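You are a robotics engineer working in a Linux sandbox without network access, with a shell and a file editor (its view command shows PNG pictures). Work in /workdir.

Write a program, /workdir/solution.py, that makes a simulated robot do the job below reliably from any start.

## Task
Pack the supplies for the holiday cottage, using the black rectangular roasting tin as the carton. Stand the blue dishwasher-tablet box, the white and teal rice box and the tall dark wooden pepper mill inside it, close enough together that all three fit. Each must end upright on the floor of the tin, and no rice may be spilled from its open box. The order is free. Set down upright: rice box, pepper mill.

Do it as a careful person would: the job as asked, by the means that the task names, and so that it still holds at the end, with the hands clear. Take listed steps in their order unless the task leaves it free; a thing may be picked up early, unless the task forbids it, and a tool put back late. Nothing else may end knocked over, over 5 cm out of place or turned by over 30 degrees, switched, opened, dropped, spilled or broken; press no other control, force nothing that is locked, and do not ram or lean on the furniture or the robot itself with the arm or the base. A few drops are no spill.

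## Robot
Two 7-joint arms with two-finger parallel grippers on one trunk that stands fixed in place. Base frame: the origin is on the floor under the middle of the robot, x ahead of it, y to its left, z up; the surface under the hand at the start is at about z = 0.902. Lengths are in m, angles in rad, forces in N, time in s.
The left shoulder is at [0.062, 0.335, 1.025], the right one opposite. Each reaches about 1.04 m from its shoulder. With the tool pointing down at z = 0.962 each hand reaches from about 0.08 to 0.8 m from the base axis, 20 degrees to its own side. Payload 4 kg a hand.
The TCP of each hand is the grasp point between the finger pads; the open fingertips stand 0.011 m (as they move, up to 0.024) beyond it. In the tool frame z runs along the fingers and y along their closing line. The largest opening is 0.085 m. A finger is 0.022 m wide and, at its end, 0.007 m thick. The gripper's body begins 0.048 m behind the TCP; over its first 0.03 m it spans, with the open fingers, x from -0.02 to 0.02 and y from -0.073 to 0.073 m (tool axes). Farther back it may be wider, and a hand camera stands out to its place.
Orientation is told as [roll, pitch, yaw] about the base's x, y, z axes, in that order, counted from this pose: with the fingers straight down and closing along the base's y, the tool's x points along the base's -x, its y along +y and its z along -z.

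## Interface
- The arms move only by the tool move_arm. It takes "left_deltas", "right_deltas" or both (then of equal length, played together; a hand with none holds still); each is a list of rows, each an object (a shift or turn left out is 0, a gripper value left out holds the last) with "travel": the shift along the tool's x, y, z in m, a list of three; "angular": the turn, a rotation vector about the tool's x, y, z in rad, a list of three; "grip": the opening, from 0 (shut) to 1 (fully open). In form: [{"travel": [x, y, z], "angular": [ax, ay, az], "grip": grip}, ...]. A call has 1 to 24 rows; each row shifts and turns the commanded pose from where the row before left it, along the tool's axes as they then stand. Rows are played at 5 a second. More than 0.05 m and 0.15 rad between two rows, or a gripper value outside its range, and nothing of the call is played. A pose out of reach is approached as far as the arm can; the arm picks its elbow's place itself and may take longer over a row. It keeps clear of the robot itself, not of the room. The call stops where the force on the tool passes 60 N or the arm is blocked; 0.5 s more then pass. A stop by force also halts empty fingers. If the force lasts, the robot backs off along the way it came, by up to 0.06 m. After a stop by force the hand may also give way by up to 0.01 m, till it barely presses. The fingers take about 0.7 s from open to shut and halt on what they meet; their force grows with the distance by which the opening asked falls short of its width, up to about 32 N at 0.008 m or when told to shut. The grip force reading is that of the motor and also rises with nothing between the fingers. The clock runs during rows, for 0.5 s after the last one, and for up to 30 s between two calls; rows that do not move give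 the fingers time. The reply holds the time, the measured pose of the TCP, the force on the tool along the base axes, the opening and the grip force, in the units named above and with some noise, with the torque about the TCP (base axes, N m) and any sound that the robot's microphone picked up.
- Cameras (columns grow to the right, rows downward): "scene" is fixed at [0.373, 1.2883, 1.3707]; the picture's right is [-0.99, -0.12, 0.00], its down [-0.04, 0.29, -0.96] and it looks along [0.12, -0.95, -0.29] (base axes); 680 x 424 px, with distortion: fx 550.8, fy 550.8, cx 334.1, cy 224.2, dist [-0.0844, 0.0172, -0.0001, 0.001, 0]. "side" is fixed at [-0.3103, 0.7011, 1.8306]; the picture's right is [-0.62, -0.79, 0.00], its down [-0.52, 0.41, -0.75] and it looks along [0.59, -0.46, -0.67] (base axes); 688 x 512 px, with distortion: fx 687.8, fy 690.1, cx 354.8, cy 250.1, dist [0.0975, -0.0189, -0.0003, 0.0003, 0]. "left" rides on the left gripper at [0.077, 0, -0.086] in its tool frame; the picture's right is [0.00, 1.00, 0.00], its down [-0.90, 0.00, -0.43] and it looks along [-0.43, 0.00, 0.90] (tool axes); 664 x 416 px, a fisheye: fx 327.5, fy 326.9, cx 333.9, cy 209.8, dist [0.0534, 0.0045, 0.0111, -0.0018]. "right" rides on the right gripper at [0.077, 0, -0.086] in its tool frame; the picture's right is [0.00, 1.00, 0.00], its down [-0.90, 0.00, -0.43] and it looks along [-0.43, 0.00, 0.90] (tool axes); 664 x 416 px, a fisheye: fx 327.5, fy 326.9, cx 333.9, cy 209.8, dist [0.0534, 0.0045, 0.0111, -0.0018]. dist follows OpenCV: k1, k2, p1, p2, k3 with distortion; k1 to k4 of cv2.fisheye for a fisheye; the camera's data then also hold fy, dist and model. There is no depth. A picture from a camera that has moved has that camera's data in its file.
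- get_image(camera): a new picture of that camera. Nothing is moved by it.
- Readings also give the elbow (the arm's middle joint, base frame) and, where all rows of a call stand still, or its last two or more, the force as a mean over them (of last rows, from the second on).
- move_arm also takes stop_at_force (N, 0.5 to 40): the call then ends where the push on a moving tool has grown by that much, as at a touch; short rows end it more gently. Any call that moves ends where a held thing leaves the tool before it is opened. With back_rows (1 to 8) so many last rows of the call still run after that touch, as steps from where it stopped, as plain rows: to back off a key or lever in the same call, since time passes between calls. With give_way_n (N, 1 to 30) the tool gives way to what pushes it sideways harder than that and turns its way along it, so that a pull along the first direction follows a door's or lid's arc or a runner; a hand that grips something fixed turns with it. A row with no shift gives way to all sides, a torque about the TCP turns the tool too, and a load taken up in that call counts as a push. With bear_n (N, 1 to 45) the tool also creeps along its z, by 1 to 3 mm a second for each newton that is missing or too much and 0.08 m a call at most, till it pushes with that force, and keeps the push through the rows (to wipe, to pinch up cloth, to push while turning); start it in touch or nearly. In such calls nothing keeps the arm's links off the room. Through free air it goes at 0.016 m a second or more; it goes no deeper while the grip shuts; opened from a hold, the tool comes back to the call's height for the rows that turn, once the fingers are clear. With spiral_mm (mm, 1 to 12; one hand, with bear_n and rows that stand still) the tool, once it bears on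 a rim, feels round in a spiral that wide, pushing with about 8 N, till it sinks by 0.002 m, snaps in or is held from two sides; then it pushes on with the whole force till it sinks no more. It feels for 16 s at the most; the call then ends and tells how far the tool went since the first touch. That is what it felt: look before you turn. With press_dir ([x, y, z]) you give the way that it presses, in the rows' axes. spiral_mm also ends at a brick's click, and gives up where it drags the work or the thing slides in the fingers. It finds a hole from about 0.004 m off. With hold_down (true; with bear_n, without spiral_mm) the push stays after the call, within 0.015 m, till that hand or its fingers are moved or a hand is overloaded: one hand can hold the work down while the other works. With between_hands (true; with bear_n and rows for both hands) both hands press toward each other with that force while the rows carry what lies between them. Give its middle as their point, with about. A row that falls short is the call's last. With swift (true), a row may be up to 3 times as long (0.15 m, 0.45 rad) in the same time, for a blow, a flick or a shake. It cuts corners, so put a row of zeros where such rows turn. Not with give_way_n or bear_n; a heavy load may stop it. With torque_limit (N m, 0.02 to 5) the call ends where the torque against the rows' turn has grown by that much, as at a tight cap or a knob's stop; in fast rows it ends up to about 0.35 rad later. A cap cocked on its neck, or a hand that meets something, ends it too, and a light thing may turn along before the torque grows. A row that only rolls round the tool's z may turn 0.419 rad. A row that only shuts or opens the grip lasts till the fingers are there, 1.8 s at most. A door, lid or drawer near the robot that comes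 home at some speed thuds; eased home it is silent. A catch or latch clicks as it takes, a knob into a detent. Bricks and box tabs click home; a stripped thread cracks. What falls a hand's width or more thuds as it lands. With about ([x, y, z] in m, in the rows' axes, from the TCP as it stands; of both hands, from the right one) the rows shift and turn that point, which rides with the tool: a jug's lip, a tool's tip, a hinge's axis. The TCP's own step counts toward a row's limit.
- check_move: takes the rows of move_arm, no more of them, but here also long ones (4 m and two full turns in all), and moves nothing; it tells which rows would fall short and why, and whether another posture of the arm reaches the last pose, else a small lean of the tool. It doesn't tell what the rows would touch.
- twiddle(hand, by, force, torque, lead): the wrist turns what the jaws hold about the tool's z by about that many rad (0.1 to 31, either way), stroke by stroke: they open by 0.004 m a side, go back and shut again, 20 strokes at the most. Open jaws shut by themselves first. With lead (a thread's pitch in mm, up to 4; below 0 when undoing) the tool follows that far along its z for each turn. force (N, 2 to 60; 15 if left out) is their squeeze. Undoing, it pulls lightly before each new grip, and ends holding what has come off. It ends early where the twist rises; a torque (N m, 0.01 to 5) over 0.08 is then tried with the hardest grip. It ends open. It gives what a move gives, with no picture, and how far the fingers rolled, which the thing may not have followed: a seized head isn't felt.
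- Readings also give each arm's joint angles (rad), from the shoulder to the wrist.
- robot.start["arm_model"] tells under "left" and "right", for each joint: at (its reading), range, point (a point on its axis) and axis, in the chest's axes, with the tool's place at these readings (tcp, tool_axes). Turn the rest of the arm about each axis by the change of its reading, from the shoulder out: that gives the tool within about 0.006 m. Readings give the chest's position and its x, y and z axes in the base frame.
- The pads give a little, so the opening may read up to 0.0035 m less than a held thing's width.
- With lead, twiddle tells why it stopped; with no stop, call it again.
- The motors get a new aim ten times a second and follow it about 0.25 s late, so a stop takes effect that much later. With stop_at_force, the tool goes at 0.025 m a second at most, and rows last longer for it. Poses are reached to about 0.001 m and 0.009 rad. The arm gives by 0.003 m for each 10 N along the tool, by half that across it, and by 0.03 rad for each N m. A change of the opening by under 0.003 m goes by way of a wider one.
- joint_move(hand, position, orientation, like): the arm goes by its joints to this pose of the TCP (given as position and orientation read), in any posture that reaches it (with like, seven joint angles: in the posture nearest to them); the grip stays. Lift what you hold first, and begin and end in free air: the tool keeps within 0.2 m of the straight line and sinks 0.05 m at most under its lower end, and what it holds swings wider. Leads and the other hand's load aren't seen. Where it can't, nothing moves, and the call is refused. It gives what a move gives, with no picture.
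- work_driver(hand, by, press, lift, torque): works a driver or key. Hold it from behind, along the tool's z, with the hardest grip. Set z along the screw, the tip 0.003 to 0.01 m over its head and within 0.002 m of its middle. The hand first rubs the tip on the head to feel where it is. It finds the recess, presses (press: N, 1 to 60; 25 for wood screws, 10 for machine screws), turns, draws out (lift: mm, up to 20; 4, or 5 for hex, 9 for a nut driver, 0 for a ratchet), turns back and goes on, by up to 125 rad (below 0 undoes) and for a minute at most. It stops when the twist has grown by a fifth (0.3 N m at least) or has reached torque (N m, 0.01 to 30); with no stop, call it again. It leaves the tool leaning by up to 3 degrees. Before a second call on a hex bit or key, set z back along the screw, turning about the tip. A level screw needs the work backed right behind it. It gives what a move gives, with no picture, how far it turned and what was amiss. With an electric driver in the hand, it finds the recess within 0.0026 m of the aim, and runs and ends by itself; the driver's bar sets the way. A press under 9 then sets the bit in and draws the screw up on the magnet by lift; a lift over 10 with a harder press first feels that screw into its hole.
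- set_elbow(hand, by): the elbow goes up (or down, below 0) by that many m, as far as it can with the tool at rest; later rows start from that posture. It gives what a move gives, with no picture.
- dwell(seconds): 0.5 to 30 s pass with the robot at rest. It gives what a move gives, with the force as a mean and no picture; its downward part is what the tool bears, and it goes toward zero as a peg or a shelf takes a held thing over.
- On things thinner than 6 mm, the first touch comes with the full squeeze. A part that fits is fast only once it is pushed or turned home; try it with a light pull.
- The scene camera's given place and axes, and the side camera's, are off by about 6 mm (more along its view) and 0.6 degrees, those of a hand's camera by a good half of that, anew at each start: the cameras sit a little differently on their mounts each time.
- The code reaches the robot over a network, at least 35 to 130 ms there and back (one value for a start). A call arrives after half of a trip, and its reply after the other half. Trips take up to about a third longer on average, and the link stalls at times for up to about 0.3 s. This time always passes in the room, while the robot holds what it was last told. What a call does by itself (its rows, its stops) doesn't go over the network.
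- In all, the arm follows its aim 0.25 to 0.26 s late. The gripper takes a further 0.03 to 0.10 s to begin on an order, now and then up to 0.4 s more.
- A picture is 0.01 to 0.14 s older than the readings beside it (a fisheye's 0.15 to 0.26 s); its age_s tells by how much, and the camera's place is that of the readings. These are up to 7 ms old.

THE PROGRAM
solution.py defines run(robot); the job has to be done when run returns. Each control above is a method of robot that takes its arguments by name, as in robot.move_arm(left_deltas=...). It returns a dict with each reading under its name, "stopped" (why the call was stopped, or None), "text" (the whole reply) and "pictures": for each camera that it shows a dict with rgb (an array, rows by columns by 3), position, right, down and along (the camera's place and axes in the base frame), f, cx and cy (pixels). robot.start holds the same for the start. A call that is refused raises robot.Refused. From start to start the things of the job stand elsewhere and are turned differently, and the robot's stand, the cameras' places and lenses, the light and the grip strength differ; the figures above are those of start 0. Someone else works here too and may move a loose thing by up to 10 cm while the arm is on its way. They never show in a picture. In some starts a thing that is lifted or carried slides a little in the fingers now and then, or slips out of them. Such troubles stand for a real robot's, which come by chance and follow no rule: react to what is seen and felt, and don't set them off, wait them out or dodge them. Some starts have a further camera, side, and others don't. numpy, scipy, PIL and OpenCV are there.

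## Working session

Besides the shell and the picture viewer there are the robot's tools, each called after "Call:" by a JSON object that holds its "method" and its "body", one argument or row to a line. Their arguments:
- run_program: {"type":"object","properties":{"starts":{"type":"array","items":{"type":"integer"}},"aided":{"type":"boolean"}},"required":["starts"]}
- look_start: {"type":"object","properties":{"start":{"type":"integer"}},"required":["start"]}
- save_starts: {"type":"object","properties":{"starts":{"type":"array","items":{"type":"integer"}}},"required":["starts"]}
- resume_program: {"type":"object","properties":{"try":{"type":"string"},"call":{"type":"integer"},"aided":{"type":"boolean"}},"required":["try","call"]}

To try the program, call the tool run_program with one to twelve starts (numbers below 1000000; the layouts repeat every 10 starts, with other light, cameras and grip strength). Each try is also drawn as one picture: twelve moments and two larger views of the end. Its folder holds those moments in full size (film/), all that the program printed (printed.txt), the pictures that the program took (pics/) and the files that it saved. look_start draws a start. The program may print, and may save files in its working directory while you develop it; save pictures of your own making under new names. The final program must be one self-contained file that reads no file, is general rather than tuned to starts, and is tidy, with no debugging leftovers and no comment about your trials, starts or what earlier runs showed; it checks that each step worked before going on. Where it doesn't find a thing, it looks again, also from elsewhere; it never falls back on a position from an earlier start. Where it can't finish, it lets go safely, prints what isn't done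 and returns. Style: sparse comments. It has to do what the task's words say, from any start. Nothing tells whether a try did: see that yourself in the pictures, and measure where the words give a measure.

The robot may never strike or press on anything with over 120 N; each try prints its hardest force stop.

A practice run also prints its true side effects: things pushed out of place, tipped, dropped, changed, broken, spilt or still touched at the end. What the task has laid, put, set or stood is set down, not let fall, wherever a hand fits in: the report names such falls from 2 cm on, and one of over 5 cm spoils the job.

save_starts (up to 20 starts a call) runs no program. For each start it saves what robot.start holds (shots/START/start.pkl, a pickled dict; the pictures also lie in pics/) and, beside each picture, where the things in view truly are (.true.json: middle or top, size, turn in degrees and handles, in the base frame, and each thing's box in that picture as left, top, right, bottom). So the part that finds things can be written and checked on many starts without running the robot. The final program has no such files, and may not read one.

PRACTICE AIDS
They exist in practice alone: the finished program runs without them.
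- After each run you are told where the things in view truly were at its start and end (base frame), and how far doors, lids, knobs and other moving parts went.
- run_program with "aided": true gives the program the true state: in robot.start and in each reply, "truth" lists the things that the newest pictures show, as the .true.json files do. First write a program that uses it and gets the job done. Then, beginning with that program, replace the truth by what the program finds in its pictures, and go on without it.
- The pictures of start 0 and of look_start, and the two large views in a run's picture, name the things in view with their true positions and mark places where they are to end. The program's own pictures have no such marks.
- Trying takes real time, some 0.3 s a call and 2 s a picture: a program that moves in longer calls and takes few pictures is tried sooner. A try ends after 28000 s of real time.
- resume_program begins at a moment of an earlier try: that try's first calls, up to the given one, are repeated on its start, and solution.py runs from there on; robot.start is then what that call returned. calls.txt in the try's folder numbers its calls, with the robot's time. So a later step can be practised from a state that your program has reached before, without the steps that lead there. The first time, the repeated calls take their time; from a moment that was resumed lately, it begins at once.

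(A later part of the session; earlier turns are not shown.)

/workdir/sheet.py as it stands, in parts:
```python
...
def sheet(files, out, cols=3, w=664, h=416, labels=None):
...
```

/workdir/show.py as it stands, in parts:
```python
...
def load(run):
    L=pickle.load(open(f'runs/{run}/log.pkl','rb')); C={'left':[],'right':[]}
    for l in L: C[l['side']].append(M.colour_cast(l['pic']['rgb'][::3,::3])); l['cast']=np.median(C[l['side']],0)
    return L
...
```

Call:
{"method": "run_program", "body": {
  "starts": [300,301,302,303,304,305,306,307,308,309]
}}

```text
start 300: the program ran to its end; ended at 388 s after 177 calls; force stops 0; side effects: none; picture: runs/019_start300/film.png
truly, at the start (base frame, m): dishwasher tablet box middle [0.613, -0.297, 0.992], turned 101.0 degrees; roasting tin top [0.43, 0.39, 0.908], turned 0.0 degrees; fragrant rice box middle [0.478, -0.226, 0.989], turned 12.0 degrees; pepper mill middle [0.772, 0.431, 0.981], turned -90.0 degrees; tap spout middle [0.714, -0.16, 1.16], turned to -0.0 degrees (shut 0.0, open 40.0); tap lever middle [0.731, -0.141, 1.01], turned to 0.0 degrees (shut 0.0, open 30.0); dishwasher tablet middle [0.604, -0.251, 0.928], turned 101.0 degrees; dishwasher tablet middle [0.604, -0.251, 0.914], turned 101.0 degrees; tap heat collar middle [0.731, -0.172, 0.975], turned to 0.0 degrees (shut 0.0, open 70.0); dishwasher tablet middle [0.61, -0.282, 0.928], turned 101.0 degrees; roasting tin middle [0.43, 0.39, 0.936], turned 0.0 degrees; dishwasher tablet middle [0.61, -0.282, 0.914], turned 101.0 degrees; dishwasher tablet middle [0.616, -0.314, 0.928], turned 101.0 degrees; dishwasher tablet middle [0.616, -0.314, 0.915], turned 101.0 degrees; sink plug middle [0.475, -0.08,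 0.751], turned -90.0 degrees; dishwasher tablet middle [0.622, -0.345, 0.929], turned 101.0 degrees
truly, at the end (base frame, m): dishwasher tablet box middle [0.462, 0.359, 0.995], turned -180.0 degrees; roasting tin top [0.43, 0.39, 0.908], turned 0.0 degrees; fragrant rice box middle [0.34, 0.393, 0.993], turned 90.0 degrees; pepper mill middle [0.489, 0.436, 0.985], turned -173.0 degrees; pepper mill head middle [0.489, 0.436, 1.091], turned to -0.2 degrees (shut 0.0, open 360.0); small whisk middle [0.701, 0.332, 1.004], turned -69.0 degrees; tap spout middle [0.714, -0.16, 1.16], turned to -0.0 degrees (shut 0.0, open 40.0); washing-up liquid cap middle [0.685, 0.515, 1.12], turned -55.0 degrees; dishwasher tablet middle [0.446, 0.359, 0.932], turned -180.0 degrees; dishwasher tablet middle [0.478, 0.359, 0.932], turned 180.0 degrees; dishwasher tablet middle [0.415, 0.359, 0.932], turned -180.0 degrees; table spoon middle [0.701, 0.343, 0.99], turned 129.0 degrees; dishwasher tablet middle [0.51, 0.359, 0.932], turned 180.0 degrees; roasting tin middle [0.43, 0.39, 0.936], turned 0.0 degrees; dishwasher tablet middle [0.446, 0.359, 0.918], turned -180.0 degrees; soap dispenser pump middle [0.59, 0.58, 1.062], slid to -0.0 (shut 0.0, open 0.013)
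truly, parts that move: tap spout turns from 0 (shut) to 40 (open) degrees: -0 at the start, -0 to -0 on the way, -0 at the end; tap lever turns from 0 (shut) to 30 (open) degrees: 0 at the start, 0 to 0 on the way, 0 at the end; tap heat collar turns from 0 (shut) to 70 (open) degrees: 0 at the start, 0 to 0 on the way, 0 at the end; soap dispenser pump slides from 0 (shut) to 13 (open) mm: -0 at the start, -0 to -0 on the way, -0 at the end; pepper mill head turns from 0 (shut) to 360 (open) degrees: -0 at the start, -0.2 to -0 on the way, -0.2 at the end; cup shelf turns from 85 (shut) to 0 (open) degrees: -0 at the start, -0 to -0 on the way, -0 at the end; spray bottle trigger turns from 0 (shut) to 20 (open) degrees: -0 at the start, -0 to -0 on the way, -0 at the end; dish rack wing turns from 72 (shut) to 0 (open) degrees: -0 at the start, -0 to -0 on the way, -0 at the end
All three stand in the tin.

start 301: the program ran to its end; ended at 550 s after 268 calls; force stops 0; side effects: none; picture: runs/019_start301/film.png
truly, at the start (base frame, m): dishwasher tablet box middle [0.69, -0.259, 0.992], turned -90.0 degrees; roasting tin top [0.53, 0.44, 0.908], turned 0.0 degrees; fragrant rice box middle [0.58, -0.302, 0.99], turned 168.0 degrees; pepper mill middle [0.872, 0.481, 0.981], turned -90.0 degrees; roasting tin middle [0.53, 0.44, 0.936], turned 0.0 degrees; sink plug middle [0.575, -0.03, 0.751], turned -90.0 degrees; teaspoon middle [0.55, 0.585, 0.911], turned 5.0 degrees; tap spout middle [0.814, -0.11, 1.16], turned to -0.0 degrees (shut 0.0, open 40.0)
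truly, at the end (base frame, m): dishwasher tablet box middle [0.556, 0.413, 0.995], turned 0.0 degrees; roasting tin top [0.53, 0.44, 0.908], turned 0.0 degrees; fragrant rice box middle [0.439, 0.444, 0.993], turned 90.0 degrees; pepper mill middle [0.588, 0.481, 0.985], turned -173.0 degrees; pepper mill head middle [0.588, 0.481, 1.091], turned to -0.0 degrees (shut 0.0, open 360.0); dishwasher tablet middle [0.507, 0.399, 0.932], turned 0.0 degrees; dishwasher tablet middle [0.538, 0.398, 0.932], turned 0.0 degrees; dishwasher tablet middle [0.57, 0.398, 0.932], turned 0.0 degrees; roasting tin middle [0.53, 0.44, 0.936], turned 0.0 degrees; dishwasher tablet middle [0.601, 0.398, 0.932], turned -1.0 degrees; small whisk middle [0.801, 0.382, 1.004], turned -69.0 degrees; table spoon middle [0.801, 0.393, 0.99], turned 129.0 degrees; dish rack wing middle [0.726, -0.551, 1.04], turned to -0.0 degrees (shut 72.0, open 0.0); cup shelf middle [0.729, -0.418, 0.965], turned to -0.0 degrees (shut 85.0, open 0.0); dish rack middle [0.721, -0.569, 1.049], turned -90.0 degrees; washing-up liquid cap middle [0.785, 0.565, 1.12], turned -55.0 degrees
truly, parts that move: tap spout turns from 0 (shut) to 40 (open) degrees: -0 at the start, -0 to -0 on the way, -0 at the end; soap dispenser pump slides from 0 (shut) to 13 (open) mm: -0 at the start, -0 to -0 on the way, -0 at the end; dish rack wing turns from 72 (shut) to 0 (open) degrees: -0 at the start, -0 to -0 on the way, -0 at the end; cup shelf turns from 85 (shut) to 0 (open) degrees: -0 at the start, -0 to -0 on the way, -0 at the end; pepper mill head turns from 0 (shut) to 360 (open) degrees: -0 at the start, -0 to -0 on the way, -0 at the end; tap lever turns from 0 (shut) to 30 (open) degrees: 0 at the start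, 0 to 0 on the way, 0 at the end; tap heat collar turns from 0 (shut) to 70 (open) degrees: 0 at the start, 0 to 0 on the way, 0 at the end; spray bottle trigger turns from 0 (shut) to 20 (open) degrees: -0 at the start, -0 to -0 on the way, -0 at the end
All three stand in the tin.

start 302: the program ran to its end; ended at 520 s after 259 calls; force stops 0; side effects: none; picture: runs/019_start302/film.png
truly, at the start (base frame, m): dishwasher tablet box middle [0.642, -0.328, 0.992], turned -142.0 degrees; roasting tin top [0.48, 0.39, 0.908], turned 0.0 degrees; fragrant rice box middle [0.501, -0.344, 0.99], turned -81.0 degrees; pepper mill middle [0.822, 0.431, 0.981], turned -90.0 degrees; roasting tin middle [0.48, 0.39, 0.936], turned 0.0 degrees; teaspoon middle [0.5, 0.535, 0.911], turned 5.0 degrees; tap spout middle [0.764, -0.16, 1.16], turned to -0.0 degrees (shut 0.0, open 40.0); mug middle [0.47, 0.62, 0.951], turned 110.0 degrees; soap dispenser pump middle [0.64, 0.58, 1.062], slid to -0.0 (shut 0.0, open 0.013); table spoon middle [0.751, 0.343, 0.99], turned 129.0 degrees; small whisk middle [0.751, 0.332, 1.004], turned -69.0 degrees; washing-up liquid cap middle [0.735, 0.515, 1.12], turned -55.0 degrees; tap lever middle [0.781, -0.141, 1.01], turned to 0.0 degrees (shut 0.0, open 30.0); soap dispenser middle [0.64, 0.57, 0.972], turned -90.0 degrees; tap heat collar middle [0.781, -0.172, 0.975], turned to 0.0 degrees (shut 0.0, open 70.0); washing-up liquid middle [0.735, 0.515, 1.015], turned -55.0 degrees
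truly, at the end (base frame, m): dishwasher tablet box middle [0.509, 0.359, 0.995], turned 0.0 degrees; roasting tin top [0.48, 0.39, 0.908], turned 0.0 degrees; fragrant rice box middle [0.389, 0.391, 0.993], turned -90.0 degrees; pepper mill middle [0.541, 0.432, 0.985], turned -174.0 degrees; pepper mill head middle [0.541, 0.432, 1.091], turned to 0.0 degrees (shut 0.0, open 360.0); dishwasher tablet middle [0.462, 0.361, 0.932], turned 0.0 degrees; dishwasher tablet middle [0.493, 0.36, 0.932], turned -1.0 degrees; dishwasher tablet middle [0.525, 0.36, 0.932], turned 1.0 degrees; roasting tin middle [0.48, 0.39, 0.936], turned 0.0 degrees; dishwasher tablet middle [0.555, 0.362, 0.932], turned -2.0 degrees; washing-up liquid cap middle [0.735, 0.515, 1.12], turned -55.0 degrees; small whisk middle [0.751, 0.332, 1.004], turned -69.0 degrees; tap spout middle [0.764, -0.16, 1.16], turned to -0.0 degrees (shut 0.0, open 40.0); soap dispenser pump middle [0.64, 0.58, 1.062], slid to -0.0 (shut 0.0, open 0.013); table spoon middle [0.751, 0.343, 0.99], turned 129.0 degrees; cup shelf middle [0.679, -0.468, 0.965], turned to -0.0 degrees (shut 85.0, open 0.0)
truly, parts that move: tap spout turns from 0 (shut) to 40 (open) degrees: -0 at the start, -0 to -0 on the way, -0 at the end; soap dispenser pump slides from 0 (shut) to 13 (open) mm: -0 at the start, -0 to -0 on the way, -0 at the end; tap lever turns from 0 (shut) to 30 (open) degrees: 0 at the start, 0 to 0 on the way, 0 at the end; tap heat collar turns from 0 (shut) to 70 (open) degrees: 0 at the start, 0 to 0 on the way, 0 at the end; cup shelf turns from 85 (shut) to 0 (open) degrees: -0 at the start, -0 to -0 on the way, -0 at the end; spray bottle trigger turns from 0 (shut) to 20 (open) degrees: -0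 at the start, -0 to -0 on the way, -0 at the end; pepper mill head turns from 0 (shut) to 360 (open) degrees: -0 at the start, -0 to -0 on the way, 0 at the end; dish rack wing turns from 72 (shut) to 0 (open) degrees: -0 at the start, -0 to -0 on the way, -0 at the end
All three stand in the tin.

start 303: the program ran to its end; ended at 380 s after 177 calls; force stops 0; side effects: none; picture: runs/019_start303/film.png
truly, at the start (base frame, m): dishwasher tablet box middle [0.601, -0.28, 0.992], turned -112.0 degrees; roasting tin top [0.48, 0.39, 0.908], turned 0.0 degrees; fragrant rice box middle [0.49, -0.327, 0.99], turned -90.0 degrees; pepper mill middle [0.822, 0.431, 0.981], turned -90.0 degrees; roasting tin middle [0.48, 0.39, 0.936], turned 0.0 degrees; teaspoon middle [0.5, 0.535, 0.911], turned 5.0 degrees; mug middle [0.47, 0.62, 0.951], turned 110.0 degrees; tap spout middle [0.764, -0.16, 1.16], turned to -0.0 degrees (shut 0.0, open 40.0); table spoon middle [0.751, 0.343, 0.99], turned 129.0 degrees; soap dispenser pump middle [0.64, 0.58, 1.062], slid to -0.0 (shut 0.0, open 0.013); small whisk middle [0.751, 0.332, 1.004], turned -69.0 degrees; washing-up liquid cap middle [0.735, 0.515, 1.12], turned -55.0 degrees
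truly, at the end (base frame, m): dishwasher tablet box middle [0.508, 0.358, 0.995], turned 0.0 degrees; roasting tin top [0.48, 0.39, 0.908], turned 0.0 degrees; fragrant rice box middle [0.392, 0.391, 0.993], turned -90.0 degrees; pepper mill middle [0.54, 0.436, 0.985], turned -173.0 degrees; pepper mill head middle [0.54, 0.436, 1.091], turned to -0.0 degrees (shut 0.0, open 360.0); dishwasher tablet middle [0.46, 0.358, 0.932], turned 0.0 degrees; dishwasher tablet middle [0.492, 0.358, 0.932], turned 0.0 degrees; dishwasher tablet middle [0.525, 0.358, 0.932], turned 0.0 degrees; roasting tin middle [0.48, 0.39, 0.936], turned 0.0 degrees; dishwasher tablet middle [0.556, 0.357, 0.932], turned 0.0 degrees; dishwasher tablet middle [0.525, 0.358, 0.918], turned 0.0 degrees; washing-up liquid cap middle [0.735, 0.515, 1.12], turned -55.0 degrees; small whisk middle [0.751, 0.332, 1.004], turned -69.0 degrees; tap spout middle [0.764, -0.16, 1.16], turned to -0.0 degrees (shut 0.0, open 40.0); soap dispenser pump middle [0.64, 0.58, 1.062], slid to -0.0 (shut 0.0, open 0.013); table spoon middle [0.751, 0.343, 0.99], turned 129.0 degrees
truly, parts that move: tap spout turns from 0 (shut) to 40 (open) degrees: -0 at the start, -0 to -0 on the way, -0 at the end; soap dispenser pump slides from 0 (shut) to 13 (open) mm: -0 at the start, -0 to -0 on the way, -0 at the end; pepper mill head turns from 0 (shut) to 360 (open) degrees: -0 at the start, -0 to -0 on the way, -0 at the end; cup shelf turns from 85 (shut) to 0 (open) degrees: -0 at the start, -0 to -0 on the way, -0 at the end; spray bottle trigger turns from 0 (shut) to 20 (open) degrees: -0 at the start, -0 to -0 on the way, -0 at the end; dish rack wing turns from 72 (shut) to 0 (open) degrees: -0 at the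 start, -0 to -0 on the way, -0 at the end; tap lever turns from 0 (shut) to 30 (open) degrees: 0 at the start, 0 to 0 on the way, 0 at the end; tap heat collar turns from 0 (shut) to 70 (open) degrees: 0 at the start, 0 to 0 on the way, 0 at the end
All three stand in the tin.

start 304: the program ran to its end; ended at 422 s after 203 calls; force stops 0; side effects: none; picture: runs/019_start304/film.png
truly, at the start (base frame, m): dishwasher tablet box middle [0.559, -0.276, 0.992], turned 76.0 degrees; roasting tin top [0.43, 0.44, 0.908], turned 0.0 degrees; fragrant rice box middle [0.44, -0.277, 0.99], turned -90.0 degrees; pepper mill middle [0.772, 0.481, 0.981], turned -90.0 degrees; roasting tin middle [0.43, 0.44, 0.936], turned 0.0 degrees; dishwasher tablet middle [0.563, -0.262, 0.928], turned 76.0 degrees; tap spout middle [0.714, -0.11, 1.16], turned to -0.0 degrees (shut 0.0, open 40.0); dishwasher tablet middle [0.555, -0.293, 0.929], turned 76.0 degrees; dishwasher tablet middle [0.547, -0.324, 0.929], turned 76.0 degrees; table spoon middle [0.701, 0.393, 0.99], turned 129.0 degrees; small whisk middle [0.701, 0.382, 1.004], turned -69.0 degrees; tap lever middle [0.731, -0.091, 1.01], turned to 0.0 degrees (shut 0.0, open 30.0); tap heat collar middle [0.731, -0.122, 0.975], turned to 0.0 degrees (shut 0.0, open 70.0); sink plug middle [0.475, -0.03, 0.751], turned -90.0 degrees; bowl scraper middle [0.726, 0.368, 0.997], turned -64.0 degrees; slim spoon middle [0.747, 0.354, 1.004], turned 104.0 degrees
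truly, at the end (base frame, m): dishwasher tablet box middle [0.462, 0.407, 0.995], turned -180.0 degrees; roasting tin top [0.43, 0.44, 0.908], turned 0.0 degrees; fragrant rice box middle [0.34, 0.442, 0.993], turned -90.0 degrees; pepper mill middle [0.49, 0.48, 0.985], turned 180.0 degrees; pepper mill head middle [0.49, 0.48, 1.091], turned to -0.0 degrees (shut 0.0, open 360.0); small whisk middle [0.701, 0.382, 1.004], turned -69.0 degrees; table spoon middle [0.701, 0.393, 0.99], turned 129.0 degrees; dishwasher tablet middle [0.446, 0.408, 0.932], turned -180.0 degrees; dishwasher tablet middle [0.478, 0.408, 0.932], turned -180.0 degrees; dishwasher tablet middle [0.414, 0.408, 0.932], turned -180.0 degrees; dishwasher tablet middle [0.51, 0.408, 0.932], turned -180.0 degrees; roasting tin middle [0.43, 0.44, 0.936], turned 0.0 degrees; tap spout middle [0.714, -0.11, 1.16], turned to -0.0 degrees (shut 0.0, open 40.0); washing-up liquid cap middle [0.685, 0.565, 1.12], turned -55.0 degrees; dish rack wing middle [0.626, -0.551, 1.04], turned to -0.0 degrees (shut 72.0, open 0.0); cup shelf middle [0.629, -0.418, 0.965], turned to -0.0 degrees (shut 85.0, open 0.0)
truly, parts that move: tap spout turns from 0 (shut) to 40 (open) degrees: -0 at the start, -0 to -0 on the way, -0 at the end; tap lever turns from 0 (shut) to 30 (open) degrees: 0 at the start, 0 to 0 on the way, 0 at the end; tap heat collar turns from 0 (shut) to 70 (open) degrees: 0 at the start, 0 to 0 on the way, 0 at the end; soap dispenser pump slides from 0 (shut) to 13 (open) mm: -0 at the start, -0 to -0 on the way, -0 at the end; dish rack wing turns from 72 (shut) to 0 (open) degrees: -0 at the start, -0 to -0 on the way, -0 at the end; cup shelf turns from 85 (shut) to 0 (open) degrees: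 -0 at the start, -0 to -0 on the way, -0 at the end; pepper mill head turns from 0 (shut) to 360 (open) degrees: -0 at the start, -0 to -0 on the way, -0 at the end; spray bottle trigger turns from 0 (shut) to 20 (open) degrees: -0 at the start, -0 to -0 on the way, -0 at the end
All three stand in the tin.

start 305: the program ran to its end; ended at 379 s after 181 calls; force stops 0; side effects: none; picture: runs/019_start305/film.png
truly, at the start (base frame, m): dishwasher tablet box middle [0.56, -0.233, 0.991], turned -13.0 degrees; roasting tin top [0.43, 0.39, 0.908], turned 0.0 degrees; fragrant rice box middle [0.506, -0.355, 0.99], turned 1.0 degrees; pepper mill middle [0.772, 0.431, 0.981], turned -90.0 degrees; dishwasher tablet middle [0.513, -0.223, 0.927], turned -13.0 degrees; dishwasher tablet middle [0.544, -0.23, 0.928], turned -13.0 degrees; dishwasher tablet middle [0.576, -0.237, 0.928], turned -13.0 degrees; tap spout middle [0.714, -0.16, 1.16], turned to -0.0 degrees (shut 0.0, open 40.0); roasting tin middle [0.43, 0.39, 0.936], turned 0.0 degrees; dishwasher tablet middle [0.607, -0.244, 0.928], turned -13.0 degrees; tap lever middle [0.731, -0.141, 1.01], turned to 0.0 degrees (shut 0.0, open 30.0); tap heat collar middle [0.731, -0.172, 0.975], turned to 0.0 degrees (shut 0.0, open 70.0); sink plug middle [0.475, -0.08, 0.751], turned -90.0 degrees; table spoon middle [0.701, 0.343, 0.99], turned 129.0 degrees; small whisk middle [0.701, 0.332, 1.004], turned -69.0 degrees; teaspoon middle [0.45, 0.535, 0.911], turned 5.0 degrees
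truly, at the end (base frame, m): dishwasher tablet box middle [0.459, 0.36, 0.995], turned -1.0 degrees; roasting tin top [0.43, 0.39, 0.908], turned 0.0 degrees; fragrant rice box middle [0.342, 0.391, 0.993], turned 90.0 degrees; pepper mill middle [0.489, 0.436, 0.985], turned -173.0 degrees; pepper mill head middle [0.489, 0.436, 1.091], turned to -0.3 degrees (shut 0.0, open 360.0); washing-up liquid cap middle [0.685, 0.515, 1.12], turned -55.0 degrees; tap spout middle [0.714, -0.16, 1.16], turned to -0.0 degrees (shut 0.0, open 40.0); small whisk middle [0.701, 0.332, 1.004], turned -69.0 degrees; dishwasher tablet middle [0.443, 0.36, 0.932], turned -1.0 degrees; dishwasher tablet middle [0.475, 0.36, 0.932], turned -1.0 degrees; dishwasher tablet middle [0.411, 0.36, 0.932], turned -1.0 degrees; table spoon middle [0.701, 0.343, 0.99], turned 129.0 degrees; dishwasher tablet middle [0.507, 0.36, 0.932], turned 0.0 degrees; roasting tin middle [0.43, 0.39, 0.936], turned 0.0 degrees; soap dispenser pump middle [0.59, 0.58, 1.062], slid to -0.0 (shut 0.0, open 0.013); bowl scraper middle [0.726, 0.318, 0.997], turned -64.0 degrees
truly, parts that move: tap spout turns from 0 (shut) to 40 (open) degrees: -0 at the start, -0 to -0 on the way, -0 at the end; tap lever turns from 0 (shut) to 30 (open) degrees: 0 at the start, 0 to 0 on the way, 0 at the end; tap heat collar turns from 0 (shut) to 70 (open) degrees: 0 at the start, 0 to 0 on the way, 0 at the end; soap dispenser pump slides from 0 (shut) to 13 (open) mm: -0 at the start, -0 to -0 on the way, -0 at the end; cup shelf turns from 85 (shut) to 0 (open) degrees: -0 at the start, -0 to -0 on the way, -0 at the end; pepper mill head turns from 0 (shut) to 360 (open) degrees: -0 at the start, -0.3 to -0 on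 the way, -0.3 at the end; spray bottle trigger turns from 0 (shut) to 20 (open) degrees: -0 at the start, -0 to -0 on the way, -0 at the end; dish rack wing turns from 72 (shut) to 0 (open) degrees: -0 at the start, -0 to -0 on the way, -0 at the end
All three stand in the tin.

start 306: the program ran to its end; ended at 381 s after 179 calls; force stops 0; side effects: none; picture: runs/019_start306/film.png
truly, at the start (base frame, m): dishwasher tablet box middle [0.529, -0.242, 0.992], turned -98.0 degrees; roasting tin top [0.43, 0.44, 0.908], turned 0.0 degrees; fragrant rice box middle [0.44, -0.277, 0.99], turned -90.0 degrees; pepper mill middle [0.772, 0.481, 0.981], turned -90.0 degrees; roasting tin middle [0.43, 0.44, 0.936], turned 0.0 degrees; dishwasher tablet middle [0.531, -0.227, 0.928], turned -98.0 degrees; soap dispenser pump middle [0.59, 0.63, 1.062], slid to -0.0 (shut 0.0, open 0.013); tap spout middle [0.714, -0.11, 1.16], turned to -0.0 degrees (shut 0.0, open 40.0); teaspoon middle [0.45, 0.585, 0.911], turned 5.0 degrees; mug middle [0.42, 0.67, 0.951], turned 110.0 degrees; table spoon middle [0.701, 0.393, 0.99], turned 129.0 degrees; small whisk middle [0.701, 0.382, 1.004], turned -69.0 degrees; washing-up liquid cap middle [0.685, 0.565, 1.12], turned -55.0 degrees; tap lever middle [0.731, -0.091, 1.01], turned to 0.0 degrees (shut 0.0, open 30.0); sink plug middle [0.475, -0.03, 0.751], turned -90.0 degrees; tap heat collar middle [0.731, -0.122, 0.975], turned to 0.0 degrees (shut 0.0, open 70.0)
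truly, at the end (base frame, m): dishwasher tablet box middle [0.458, 0.411, 0.995], turned 0.0 degrees; roasting tin top [0.43, 0.44, 0.908], turned 0.0 degrees; fragrant rice box middle [0.34, 0.442, 0.993], turned -90.0 degrees; pepper mill middle [0.489, 0.48, 0.985], turned -174.0 degrees; pepper mill head middle [0.489, 0.48, 1.091], turned to -0.0 degrees (shut 0.0, open 360.0); small whisk middle [0.701, 0.382, 1.004], turned -69.0 degrees; table spoon middle [0.701, 0.393, 0.99], turned 129.0 degrees; dishwasher tablet middle [0.442, 0.411, 0.932], turned 0.0 degrees; dishwasher tablet middle [0.474, 0.411, 0.932], turned 0.0 degrees; dishwasher tablet middle [0.41, 0.411, 0.932], turned 0.0 degrees; dishwasher tablet middle [0.506, 0.411, 0.932], turned 0.0 degrees; tap spout middle [0.714, -0.11, 1.16], turned to -0.0 degrees (shut 0.0, open 40.0); roasting tin middle [0.43, 0.44, 0.936], turned 0.0 degrees; dishwasher tablet middle [0.474, 0.411, 0.918], turned 0.0 degrees; washing-up liquid cap middle [0.685, 0.565, 1.12], turned -55.0 degrees; dish rack wing middle [0.626, -0.551, 1.04], turned to -0.0 degrees (shut 72.0, open 0.0)
truly, parts that move: soap dispenser pump slides from 0 (shut) to 13 (open) mm: -0 at the start, -0 to -0 on the way, -0 at the end; tap spout turns from 0 (shut) to 40 (open) degrees: -0 at the start, -0 to -0 on the way, -0 at the end; tap lever turns from 0 (shut) to 30 (open) degrees: 0 at the start, 0 to 0 on the way, 0 at the end; tap heat collar turns from 0 (shut) to 70 (open) degrees: 0 at the start, 0 to 0 on the way, 0 at the end; dish rack wing turns from 72 (shut) to 0 (open) degrees: -0 at the start, -0 to -0 on the way, -0 at the end; cup shelf turns from 85 (shut) to 0 (open) degrees: -0 at the start, -0 to -0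 on the way, -0 at the end; pepper mill head turns from 0 (shut) to 360 (open) degrees: -0 at the start, -0 to -0 on the way, -0 at the end; spray bottle trigger turns from 0 (shut) to 20 (open) degrees: -0 at the start, -0 to -0 on the way, -0 at the end
All three stand in the tin.

start 307: the program ran to its end; ended at 444 s after 214 calls; force stops 0; side effects: none; picture: runs/019_start307/film.png
truly, at the start (base frame, m): dishwasher tablet box middle [0.647, -0.3, 0.992], turned 0.0 degrees; roasting tin top [0.444, 0.413, 0.908], turned 9.0 degrees; fragrant rice box middle [0.49, -0.277, 0.99], turned -90.0 degrees; pepper mill middle [0.822, 0.481, 0.981], turned -90.0 degrees; roasting tin middle [0.444, 0.413, 0.936], turned 9.0 degrees; tap spout middle [0.764, -0.109, 1.16], turned to -0.0 degrees (shut 0.0, open 40.0); teaspoon middle [0.5, 0.585, 0.911], turned 5.0 degrees; table spoon middle [0.751, 0.393, 0.99], turned 129.0 degrees; mug middle [0.47, 0.67, 0.951], turned 110.0 degrees; tap lever middle [0.781, -0.091, 1.01], turned to 0.0 degrees (shut 0.0, open 30.0); dishwasher tablet middle [0.599, -0.301, 0.929], turned 0.0 degrees; small whisk middle [0.751, 0.382, 1.004], turned -69.0 degrees; sink plug middle [0.525, -0.03, 0.751], turned -90.0 degrees
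truly, at the end (base frame, m): dishwasher tablet box middle [0.481, 0.386, 0.995], turned -171.0 degrees; roasting tin top [0.444, 0.413, 0.908], turned 9.0 degrees; fragrant rice box middle [0.356, 0.402, 0.993], turned -81.0 degrees; pepper mill middle [0.497, 0.462, 0.985], turned -160.0 degrees; pepper mill head middle [0.497, 0.462, 1.091], turned to 0.3 degrees (shut 0.0, open 360.0); dishwasher tablet middle [0.434, 0.379, 0.932], turned -171.0 degrees; dishwasher tablet middle [0.465, 0.384, 0.932], turned -171.0 degrees; dishwasher tablet middle [0.497, 0.389, 0.932], turned -171.0 degrees; dishwasher tablet middle [0.529, 0.393, 0.932], turned -171.0 degrees; roasting tin middle [0.444, 0.413, 0.936], turned 9.0 degrees; small whisk middle [0.751, 0.382, 1.004], turned -69.0 degrees; table spoon middle [0.751, 0.393, 0.99], turned 129.0 degrees; dish rack wing middle [0.676, -0.551, 1.04], turned to -0.0 degrees (shut 72.0, open 0.0); cup shelf middle [0.679, -0.418, 0.965], turned to -0.0 degrees (shut 85.0, open 0.0); washing-up liquid cap middle [0.735, 0.565, 1.12], turned -55.0 degrees; dish rack middle [0.671, -0.569, 1.049], turned -90.0 degrees
truly, parts that move: tap spout turns from 0 (shut) to 40 (open) degrees: -0 at the start, -0 to -0 on the way, -0 at the end; tap lever turns from 0 (shut) to 30 (open) degrees: 0 at the start, 0 to 0 on the way, 0 at the end; soap dispenser pump slides from 0 (shut) to 13 (open) mm: -0 at the start, -0 to -0 on the way, -0 at the end; pepper mill head turns from 0 (shut) to 360 (open) degrees: -0 at the start, -0 to 0.3 on the way, 0.3 at the end; dish rack wing turns from 72 (shut) to 0 (open) degrees: -0 at the start, -0 to -0 on the way, -0 at the end; cup shelf turns from 85 (shut) to 0 (open) degrees: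 -0 at the start, -0 to -0 on the way, -0 at the end; spray bottle trigger turns from 0 (shut) to 20 (open) degrees: -0 at the start, -0 to -0 on the way, -0 at the end; tap heat collar turns from 0 (shut) to 70 (open) degrees: 0 at the start, 0 to 0 on the way, 0 at the end
All three stand in the tin.

start 308: the program ran to its end; ended at 376 s after 175 calls; force stops 0; side effects: none; picture: runs/019_start308/film.png
truly, at the start (base frame, m): dishwasher tablet box middle [0.609, -0.252, 0.991], turned -13.0 degrees; roasting tin top [0.48, 0.39, 0.908], turned 0.0 degrees; fragrant rice box middle [0.49, -0.327, 0.99], turned -90.0 degrees; pepper mill middle [0.822, 0.431, 0.981], turned -90.0 degrees; roasting tin middle [0.48, 0.39, 0.936], turned 0.0 degrees; teaspoon middle [0.5, 0.535, 0.911], turned 5.0 degrees; table spoon middle [0.751, 0.343, 0.99], turned 129.0 degrees; small whisk middle [0.751, 0.332, 1.004], turned -69.0 degrees; sink plug middle [0.525, -0.08, 0.751], turned -90.0 degrees; mug middle [0.47, 0.62, 0.951], turned 110.0 degrees; tap spout middle [0.764, -0.159, 1.16], turned to -0.0 degrees (shut 0.0, open 40.0); soap dispenser pump middle [0.64, 0.58, 1.062], slid to -0.0 (shut 0.0, open 0.013); bowl scraper middle [0.776, 0.318, 0.997], turned -64.0 degrees; tap lever middle [0.781, -0.141, 1.01], turned to 0.0 degrees (shut 0.0, open 30.0); fork middle [0.766, 0.369, 0.984], turned -38.0 degrees; washing-up liquid cap middle [0.735, 0.515, 1.12], turned -55.0 degrees
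truly, at the end (base frame, m): dishwasher tablet box middle [0.507, 0.36, 0.995], turned 0.0 degrees; roasting tin top [0.48, 0.39, 0.908], turned 0.0 degrees; fragrant rice box middle [0.391, 0.392, 0.993], turned -90.0 degrees; pepper mill middle [0.539, 0.429, 0.985], turned -172.0 degrees; pepper mill head middle [0.539, 0.429, 1.091], turned to -0.0 degrees (shut 0.0, open 360.0); dishwasher tablet middle [0.459, 0.36, 0.932], turned 0.0 degrees; dishwasher tablet middle [0.491, 0.36, 0.932], turned 0.0 degrees; dishwasher tablet middle [0.523, 0.36, 0.932], turned 0.0 degrees; roasting tin middle [0.48, 0.39, 0.936], turned 0.0 degrees; dishwasher tablet middle [0.555, 0.36, 0.932], turned 0.0 degrees; washing-up liquid cap middle [0.735, 0.515, 1.12], turned -55.0 degrees; small whisk middle [0.751, 0.332, 1.004], turned -69.0 degrees; tap spout middle [0.764, -0.159, 1.16], turned to -0.0 degrees (shut 0.0, open 40.0); soap dispenser pump middle [0.64, 0.58, 1.062], slid to -0.0 (shut 0.0, open 0.013); table spoon middle [0.751, 0.343, 0.99], turned 129.0 degrees; cup shelf middle [0.679, -0.468, 0.965], turned to -0.0 degrees (shut 85.0, open 0.0)
truly, parts that move: tap spout turns from 0 (shut) to 40 (open) degrees: -0 at the start, -0 to -0 on the way, -0 at the end; soap dispenser pump slides from 0 (shut) to 13 (open) mm: -0 at the start, -0 to -0 on the way, -0 at the end; tap lever turns from 0 (shut) to 30 (open) degrees: 0 at the start, 0 to 0 on the way, 0 at the end; tap heat collar turns from 0 (shut) to 70 (open) degrees: 0 at the start, 0 to 0 on the way, 0 at the end; pepper mill head turns from 0 (shut) to 360 (open) degrees: -0 at the start, -0 to -0 on the way, -0 at the end; cup shelf turns from 85 (shut) to 0 (open) degrees: -0 at the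 start, -0 to -0 on the way, -0 at the end; dish rack wing turns from 72 (shut) to 0 (open) degrees: -0 at the start, -0 to -0 on the way, -0 at the end; spray bottle trigger turns from 0 (shut) to 20 (open) degrees: -0 at the start, -0 to -0 on the way, -0 at the end
All three stand in the tin.

start 309: the program ran to its end; ended at 363 s after 175 calls; force stops 0; side effects: none; picture: runs/019_start309/film.png
truly, at the start (base frame, m): dishwasher tablet box middle [0.699, -0.339, 0.992], turned 153.0 degrees; roasting tin top [0.53, 0.39, 0.908], turned 0.0 degrees; fragrant rice box middle [0.54, -0.327, 0.99], turned -90.0 degrees; pepper mill middle [0.872, 0.431, 0.981], turned -90.0 degrees; roasting tin middle [0.53, 0.39, 0.936], turned 0.0 degrees; sink plug middle [0.575, -0.08, 0.751], turned -90.0 degrees; table spoon middle [0.801, 0.343, 0.99], turned 129.0 degrees; small whisk middle [0.801, 0.332, 1.004], turned -69.0 degrees; teaspoon middle [0.55, 0.535, 0.911], turned 5.0 degrees
truly, at the end (base frame, m): dishwasher tablet box middle [0.563, 0.359, 0.995], turned 180.0 degrees; roasting tin top [0.53, 0.39, 0.908], turned 0.0 degrees; fragrant rice box middle [0.442, 0.391, 0.993], turned -90.0 degrees; pepper mill middle [0.59, 0.43, 0.985], turned -173.0 degrees; pepper mill head middle [0.59, 0.43, 1.091], turned to -0.0 degrees (shut 0.0, open 360.0); dishwasher tablet middle [0.515, 0.359, 0.932], turned 180.0 degrees; dishwasher tablet middle [0.547, 0.36, 0.932], turned 180.0 degrees; roasting tin middle [0.53, 0.39, 0.936], turned 0.0 degrees; dishwasher tablet middle [0.579, 0.36, 0.932], turned 180.0 degrees; dishwasher tablet middle [0.61, 0.36, 0.932], turned 180.0 degrees; soap dispenser pump middle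 [0.69, 0.58, 1.062], slid to -0.0 (shut 0.0, open 0.013); washing-up liquid cap middle [0.785, 0.515, 1.12], turned -55.0 degrees; small whisk middle [0.801, 0.332, 1.004], turned -69.0 degrees; table spoon middle [0.801, 0.343, 0.99], turned 129.0 degrees; tap spout middle [0.814, -0.159, 1.16], turned to -0.0 degrees (shut 0.0, open 40.0); teaspoon middle [0.55, 0.535, 0.911], turned 5.0 degrees
truly, parts that move: soap dispenser pump slides from 0 (shut) to 13 (open) mm: -0 at the start, -0 to -0 on the way, -0 at the end; tap spout turns from 0 (shut) to 40 (open) degrees: -0 at the start, -0 to -0 on the way, -0 at the end; cup shelf turns from 85 (shut) to 0 (open) degrees: -0 at the start, -0 to -0 on the way, -0 at the end; dish rack wing turns from 72 (shut) to 0 (open) degrees: -0 at the start, -0 to -0 on the way, -0 at the end; spray bottle trigger turns from 0 (shut) to 20 (open) degrees: -0 at the start, -0 to -0 on the way, -0 at the end; pepper mill head turns from 0 (shut) to 360 (open) degrees: -0 at the start, -0 to -0 on the way, -0 at the end; tap lever turns from 0 (shut) to 30 (open) degrees: 0 at the start, 0 to 0 on the way, 0 at the end; tap heat collar turns from 0 (shut) to 70 (open) degrees: 0 at the start, 0 to 0 on the way, 0 at the end
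All three stand in the tin.
```

View /workdir/runs/019_start301/film.png

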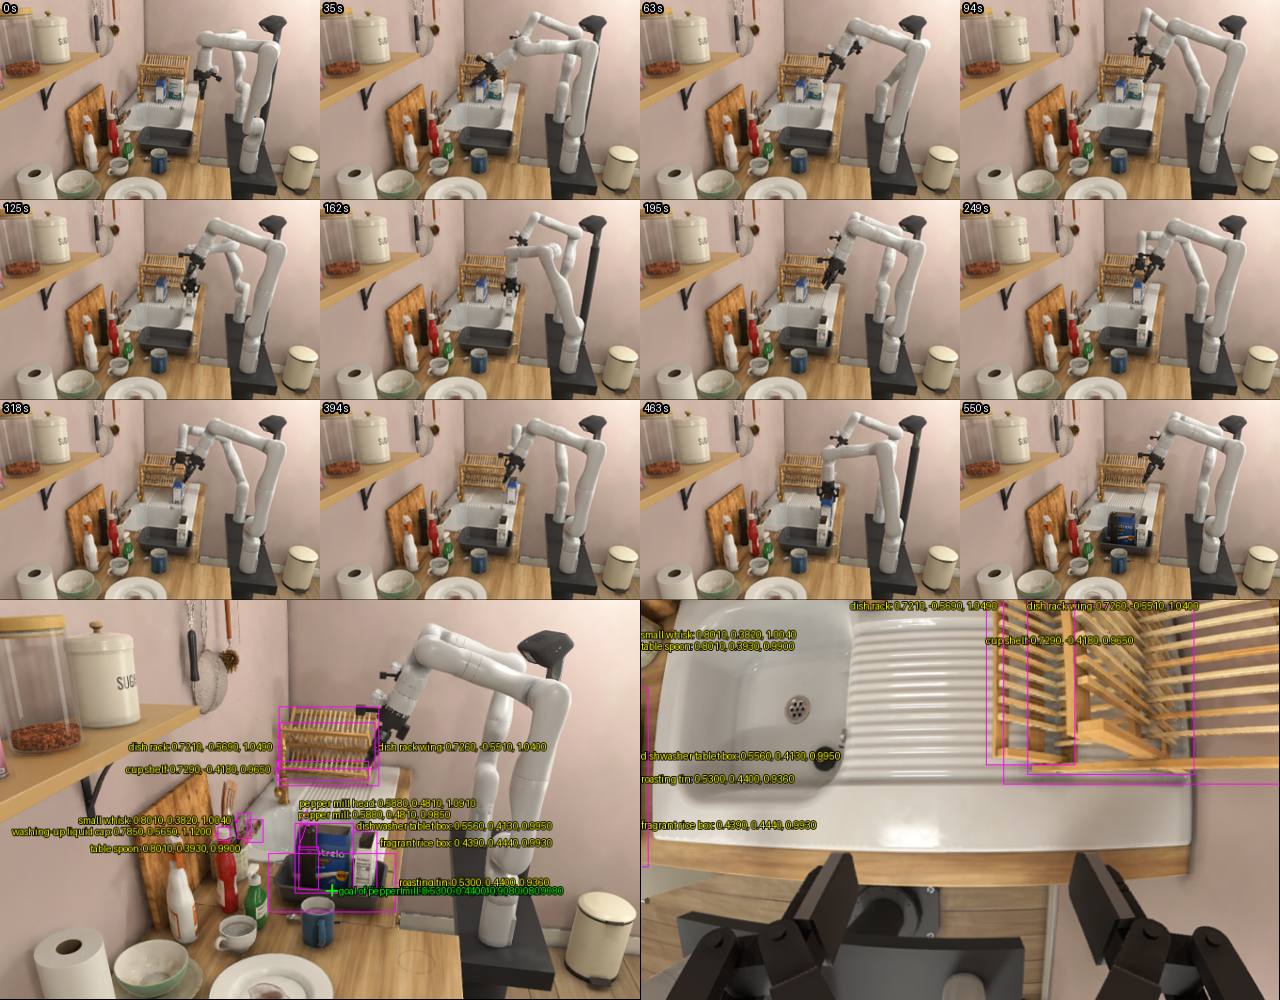

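```bash
cd /workdir; ls runs/019_start301 runs/019_start301/pics | head -20; ls runs/019_start301/pics | wc -l; cat sheet.py; cat runs/019_start301/pics/$(ls runs/019_start301/pics | grep json | sed -n 30p)
```

```text
runs/019_start301:
calls.txt
film
film.png
pics
printed.txt
solution.py

runs/019_start301/pics:
000_left.json
000_left.png
000_right.json
000_right.png
000_scene.json
000_scene.png
000_side.json
000_side.png
010_left.json
010_left.png
013_left.json
170
import sys, cv2, numpy as np
def sheet(files, out, cols=3, w=664, h=416, labels=None):
    ims=[]
    for i,f in enumerate(files):
        im=cv2.imread(f) if isinstance(f,str) else f
        im=cv2.resize(im,(w,h))
        lab=labels[i] if labels else (f.split('/')[-1] if isinstance(f,str) else str(i))
        cv2.putText(im,lab,(5,18),0,0.55,(0,0,255),2)
        ims.append(im)
    while len(ims)%cols: ims.append(np.zeros_like(ims[0]))
    cv2.imwrite(out,np.vstack([np.hstack(ims[i:i+cols]) for i in range(0,len(ims),cols)]))
if __name__=='__main__': sheet(sys.argv[3:], sys.argv[1], int(sys.argv[2]))
{"position": [0.4395, 0.237, 1.235], "right": [-1.0, -0.0047, 0.0003], "down": [-0.0046, 0.9712, 0.2385], "along": [-0.0014, 0.2385, -0.9712], "f": 327.5, "cx": 333.9, "cy": 209.8, "fy": 326.9, "dist": [0.0534, 0.0045, 0.0111, -0.0018], "model": "fisheye", "age_s": 0.211}
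```

```bash
cd /workdir && cat > lp.py <<'E'
import sys,json,glob,numpy as np
from sheet import sheet
run=sys.argv[1]; a,b=int(sys.argv[2]),int(sys.argv[3])
T={int(l.split()[0]):l.split()[1] for l in open(f'runs/{run}/calls.txt') if l[0].isdigit()}
fs=[]
for f in sorted(glob.glob(f'runs/{run}/pics/*.json')):
    n=int(f.split('/')[-1][:3])
    if a<=n<=b and n:
        j=json.load(open(f)); fs.append(f[:-4]+'png')
        R=np.array([j['right'],j['down'],j['along']]); x=-0.9*R[1]-0.43*R[2]; z=-0.43*R[1]+0.9*R[2]
        p=np.array(j['position'])-0.077*x+0.086*z
        print(f.split('/')[-1][:-5],T.get(n),np.round(p,3),f'{np.arctan2(-R[0][1],-R[0][0])-np.pi/2:.2f}')
if len(sys.argv)>4: sheet(fs,'v/s.png',5,300,188)
E
python lp.py 019_start301 95 215 1
```

```text
096_left 217.7 [0.442 0.15  1.138] -1.57
098_left 219.3 [0.439 0.295 1.135] -1.57
100_left 221.4 [0.439 0.444 1.139] -1.57
109_left 244.2 [0.44  0.431 1.268] 0.26
112_right 248.9 [ 0.648 -0.262  1.269] 0.12
117_right 259.2 [ 0.689 -0.258  1.115] 1.56
121_right 264.6 [ 0.688 -0.26   1.051] 1.57
124_right 270.4 [ 0.687 -0.26   1.077] -4.70
129_right 283.9 [ 0.414 -0.266  1.269] 0.19
132_right 289.7 [ 0.513 -0.268  1.269] 0.15
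136_right 295.2 [ 0.551 -0.26   1.116] 1.57
141_right 302.7 [ 0.552 -0.258  1.049] 1.56
144_right 308.2 [ 0.552 -0.259  1.077] 1.56
151_right 326.6 [ 0.513 -0.263  1.27 ] 0.15
153_right 328.2 [ 0.51  -0.265  1.269] 0.15
158_right 335.0 [ 0.553 -0.259  1.115] 1.56
162_right 343.6 [ 0.551 -0.26   1.05 ] 1.56
165_right 349.0 [ 0.55  -0.261  1.077] 1.56
172_right 365.0 [ 0.511 -0.265  1.27 ] 0.15
174_right 367.5 [ 0.511 -0.27   1.269] 0.14
179_right 374.6 [ 0.552 -0.262  1.114] 1.56
183_right 382.9 [ 0.551 -0.263  1.05 ] 1.56
186_right 388.4 [ 0.551 -0.263  1.075] 1.55
193_right 404.5 [ 0.511 -0.272  1.27 ] 0.14
195_right 406.9 [ 0.51  -0.268  1.268] 0.14
200_right 416.4 [ 0.552 -0.263  1.115] 1.55
204_right 425.6 [ 0.551 -0.263  1.05 ] 1.55
206_right 428.7 [ 0.55  -0.262  1.075] 1.55
209_right 434.5 [ 0.443 -0.263  1.08 ] 1.56
```

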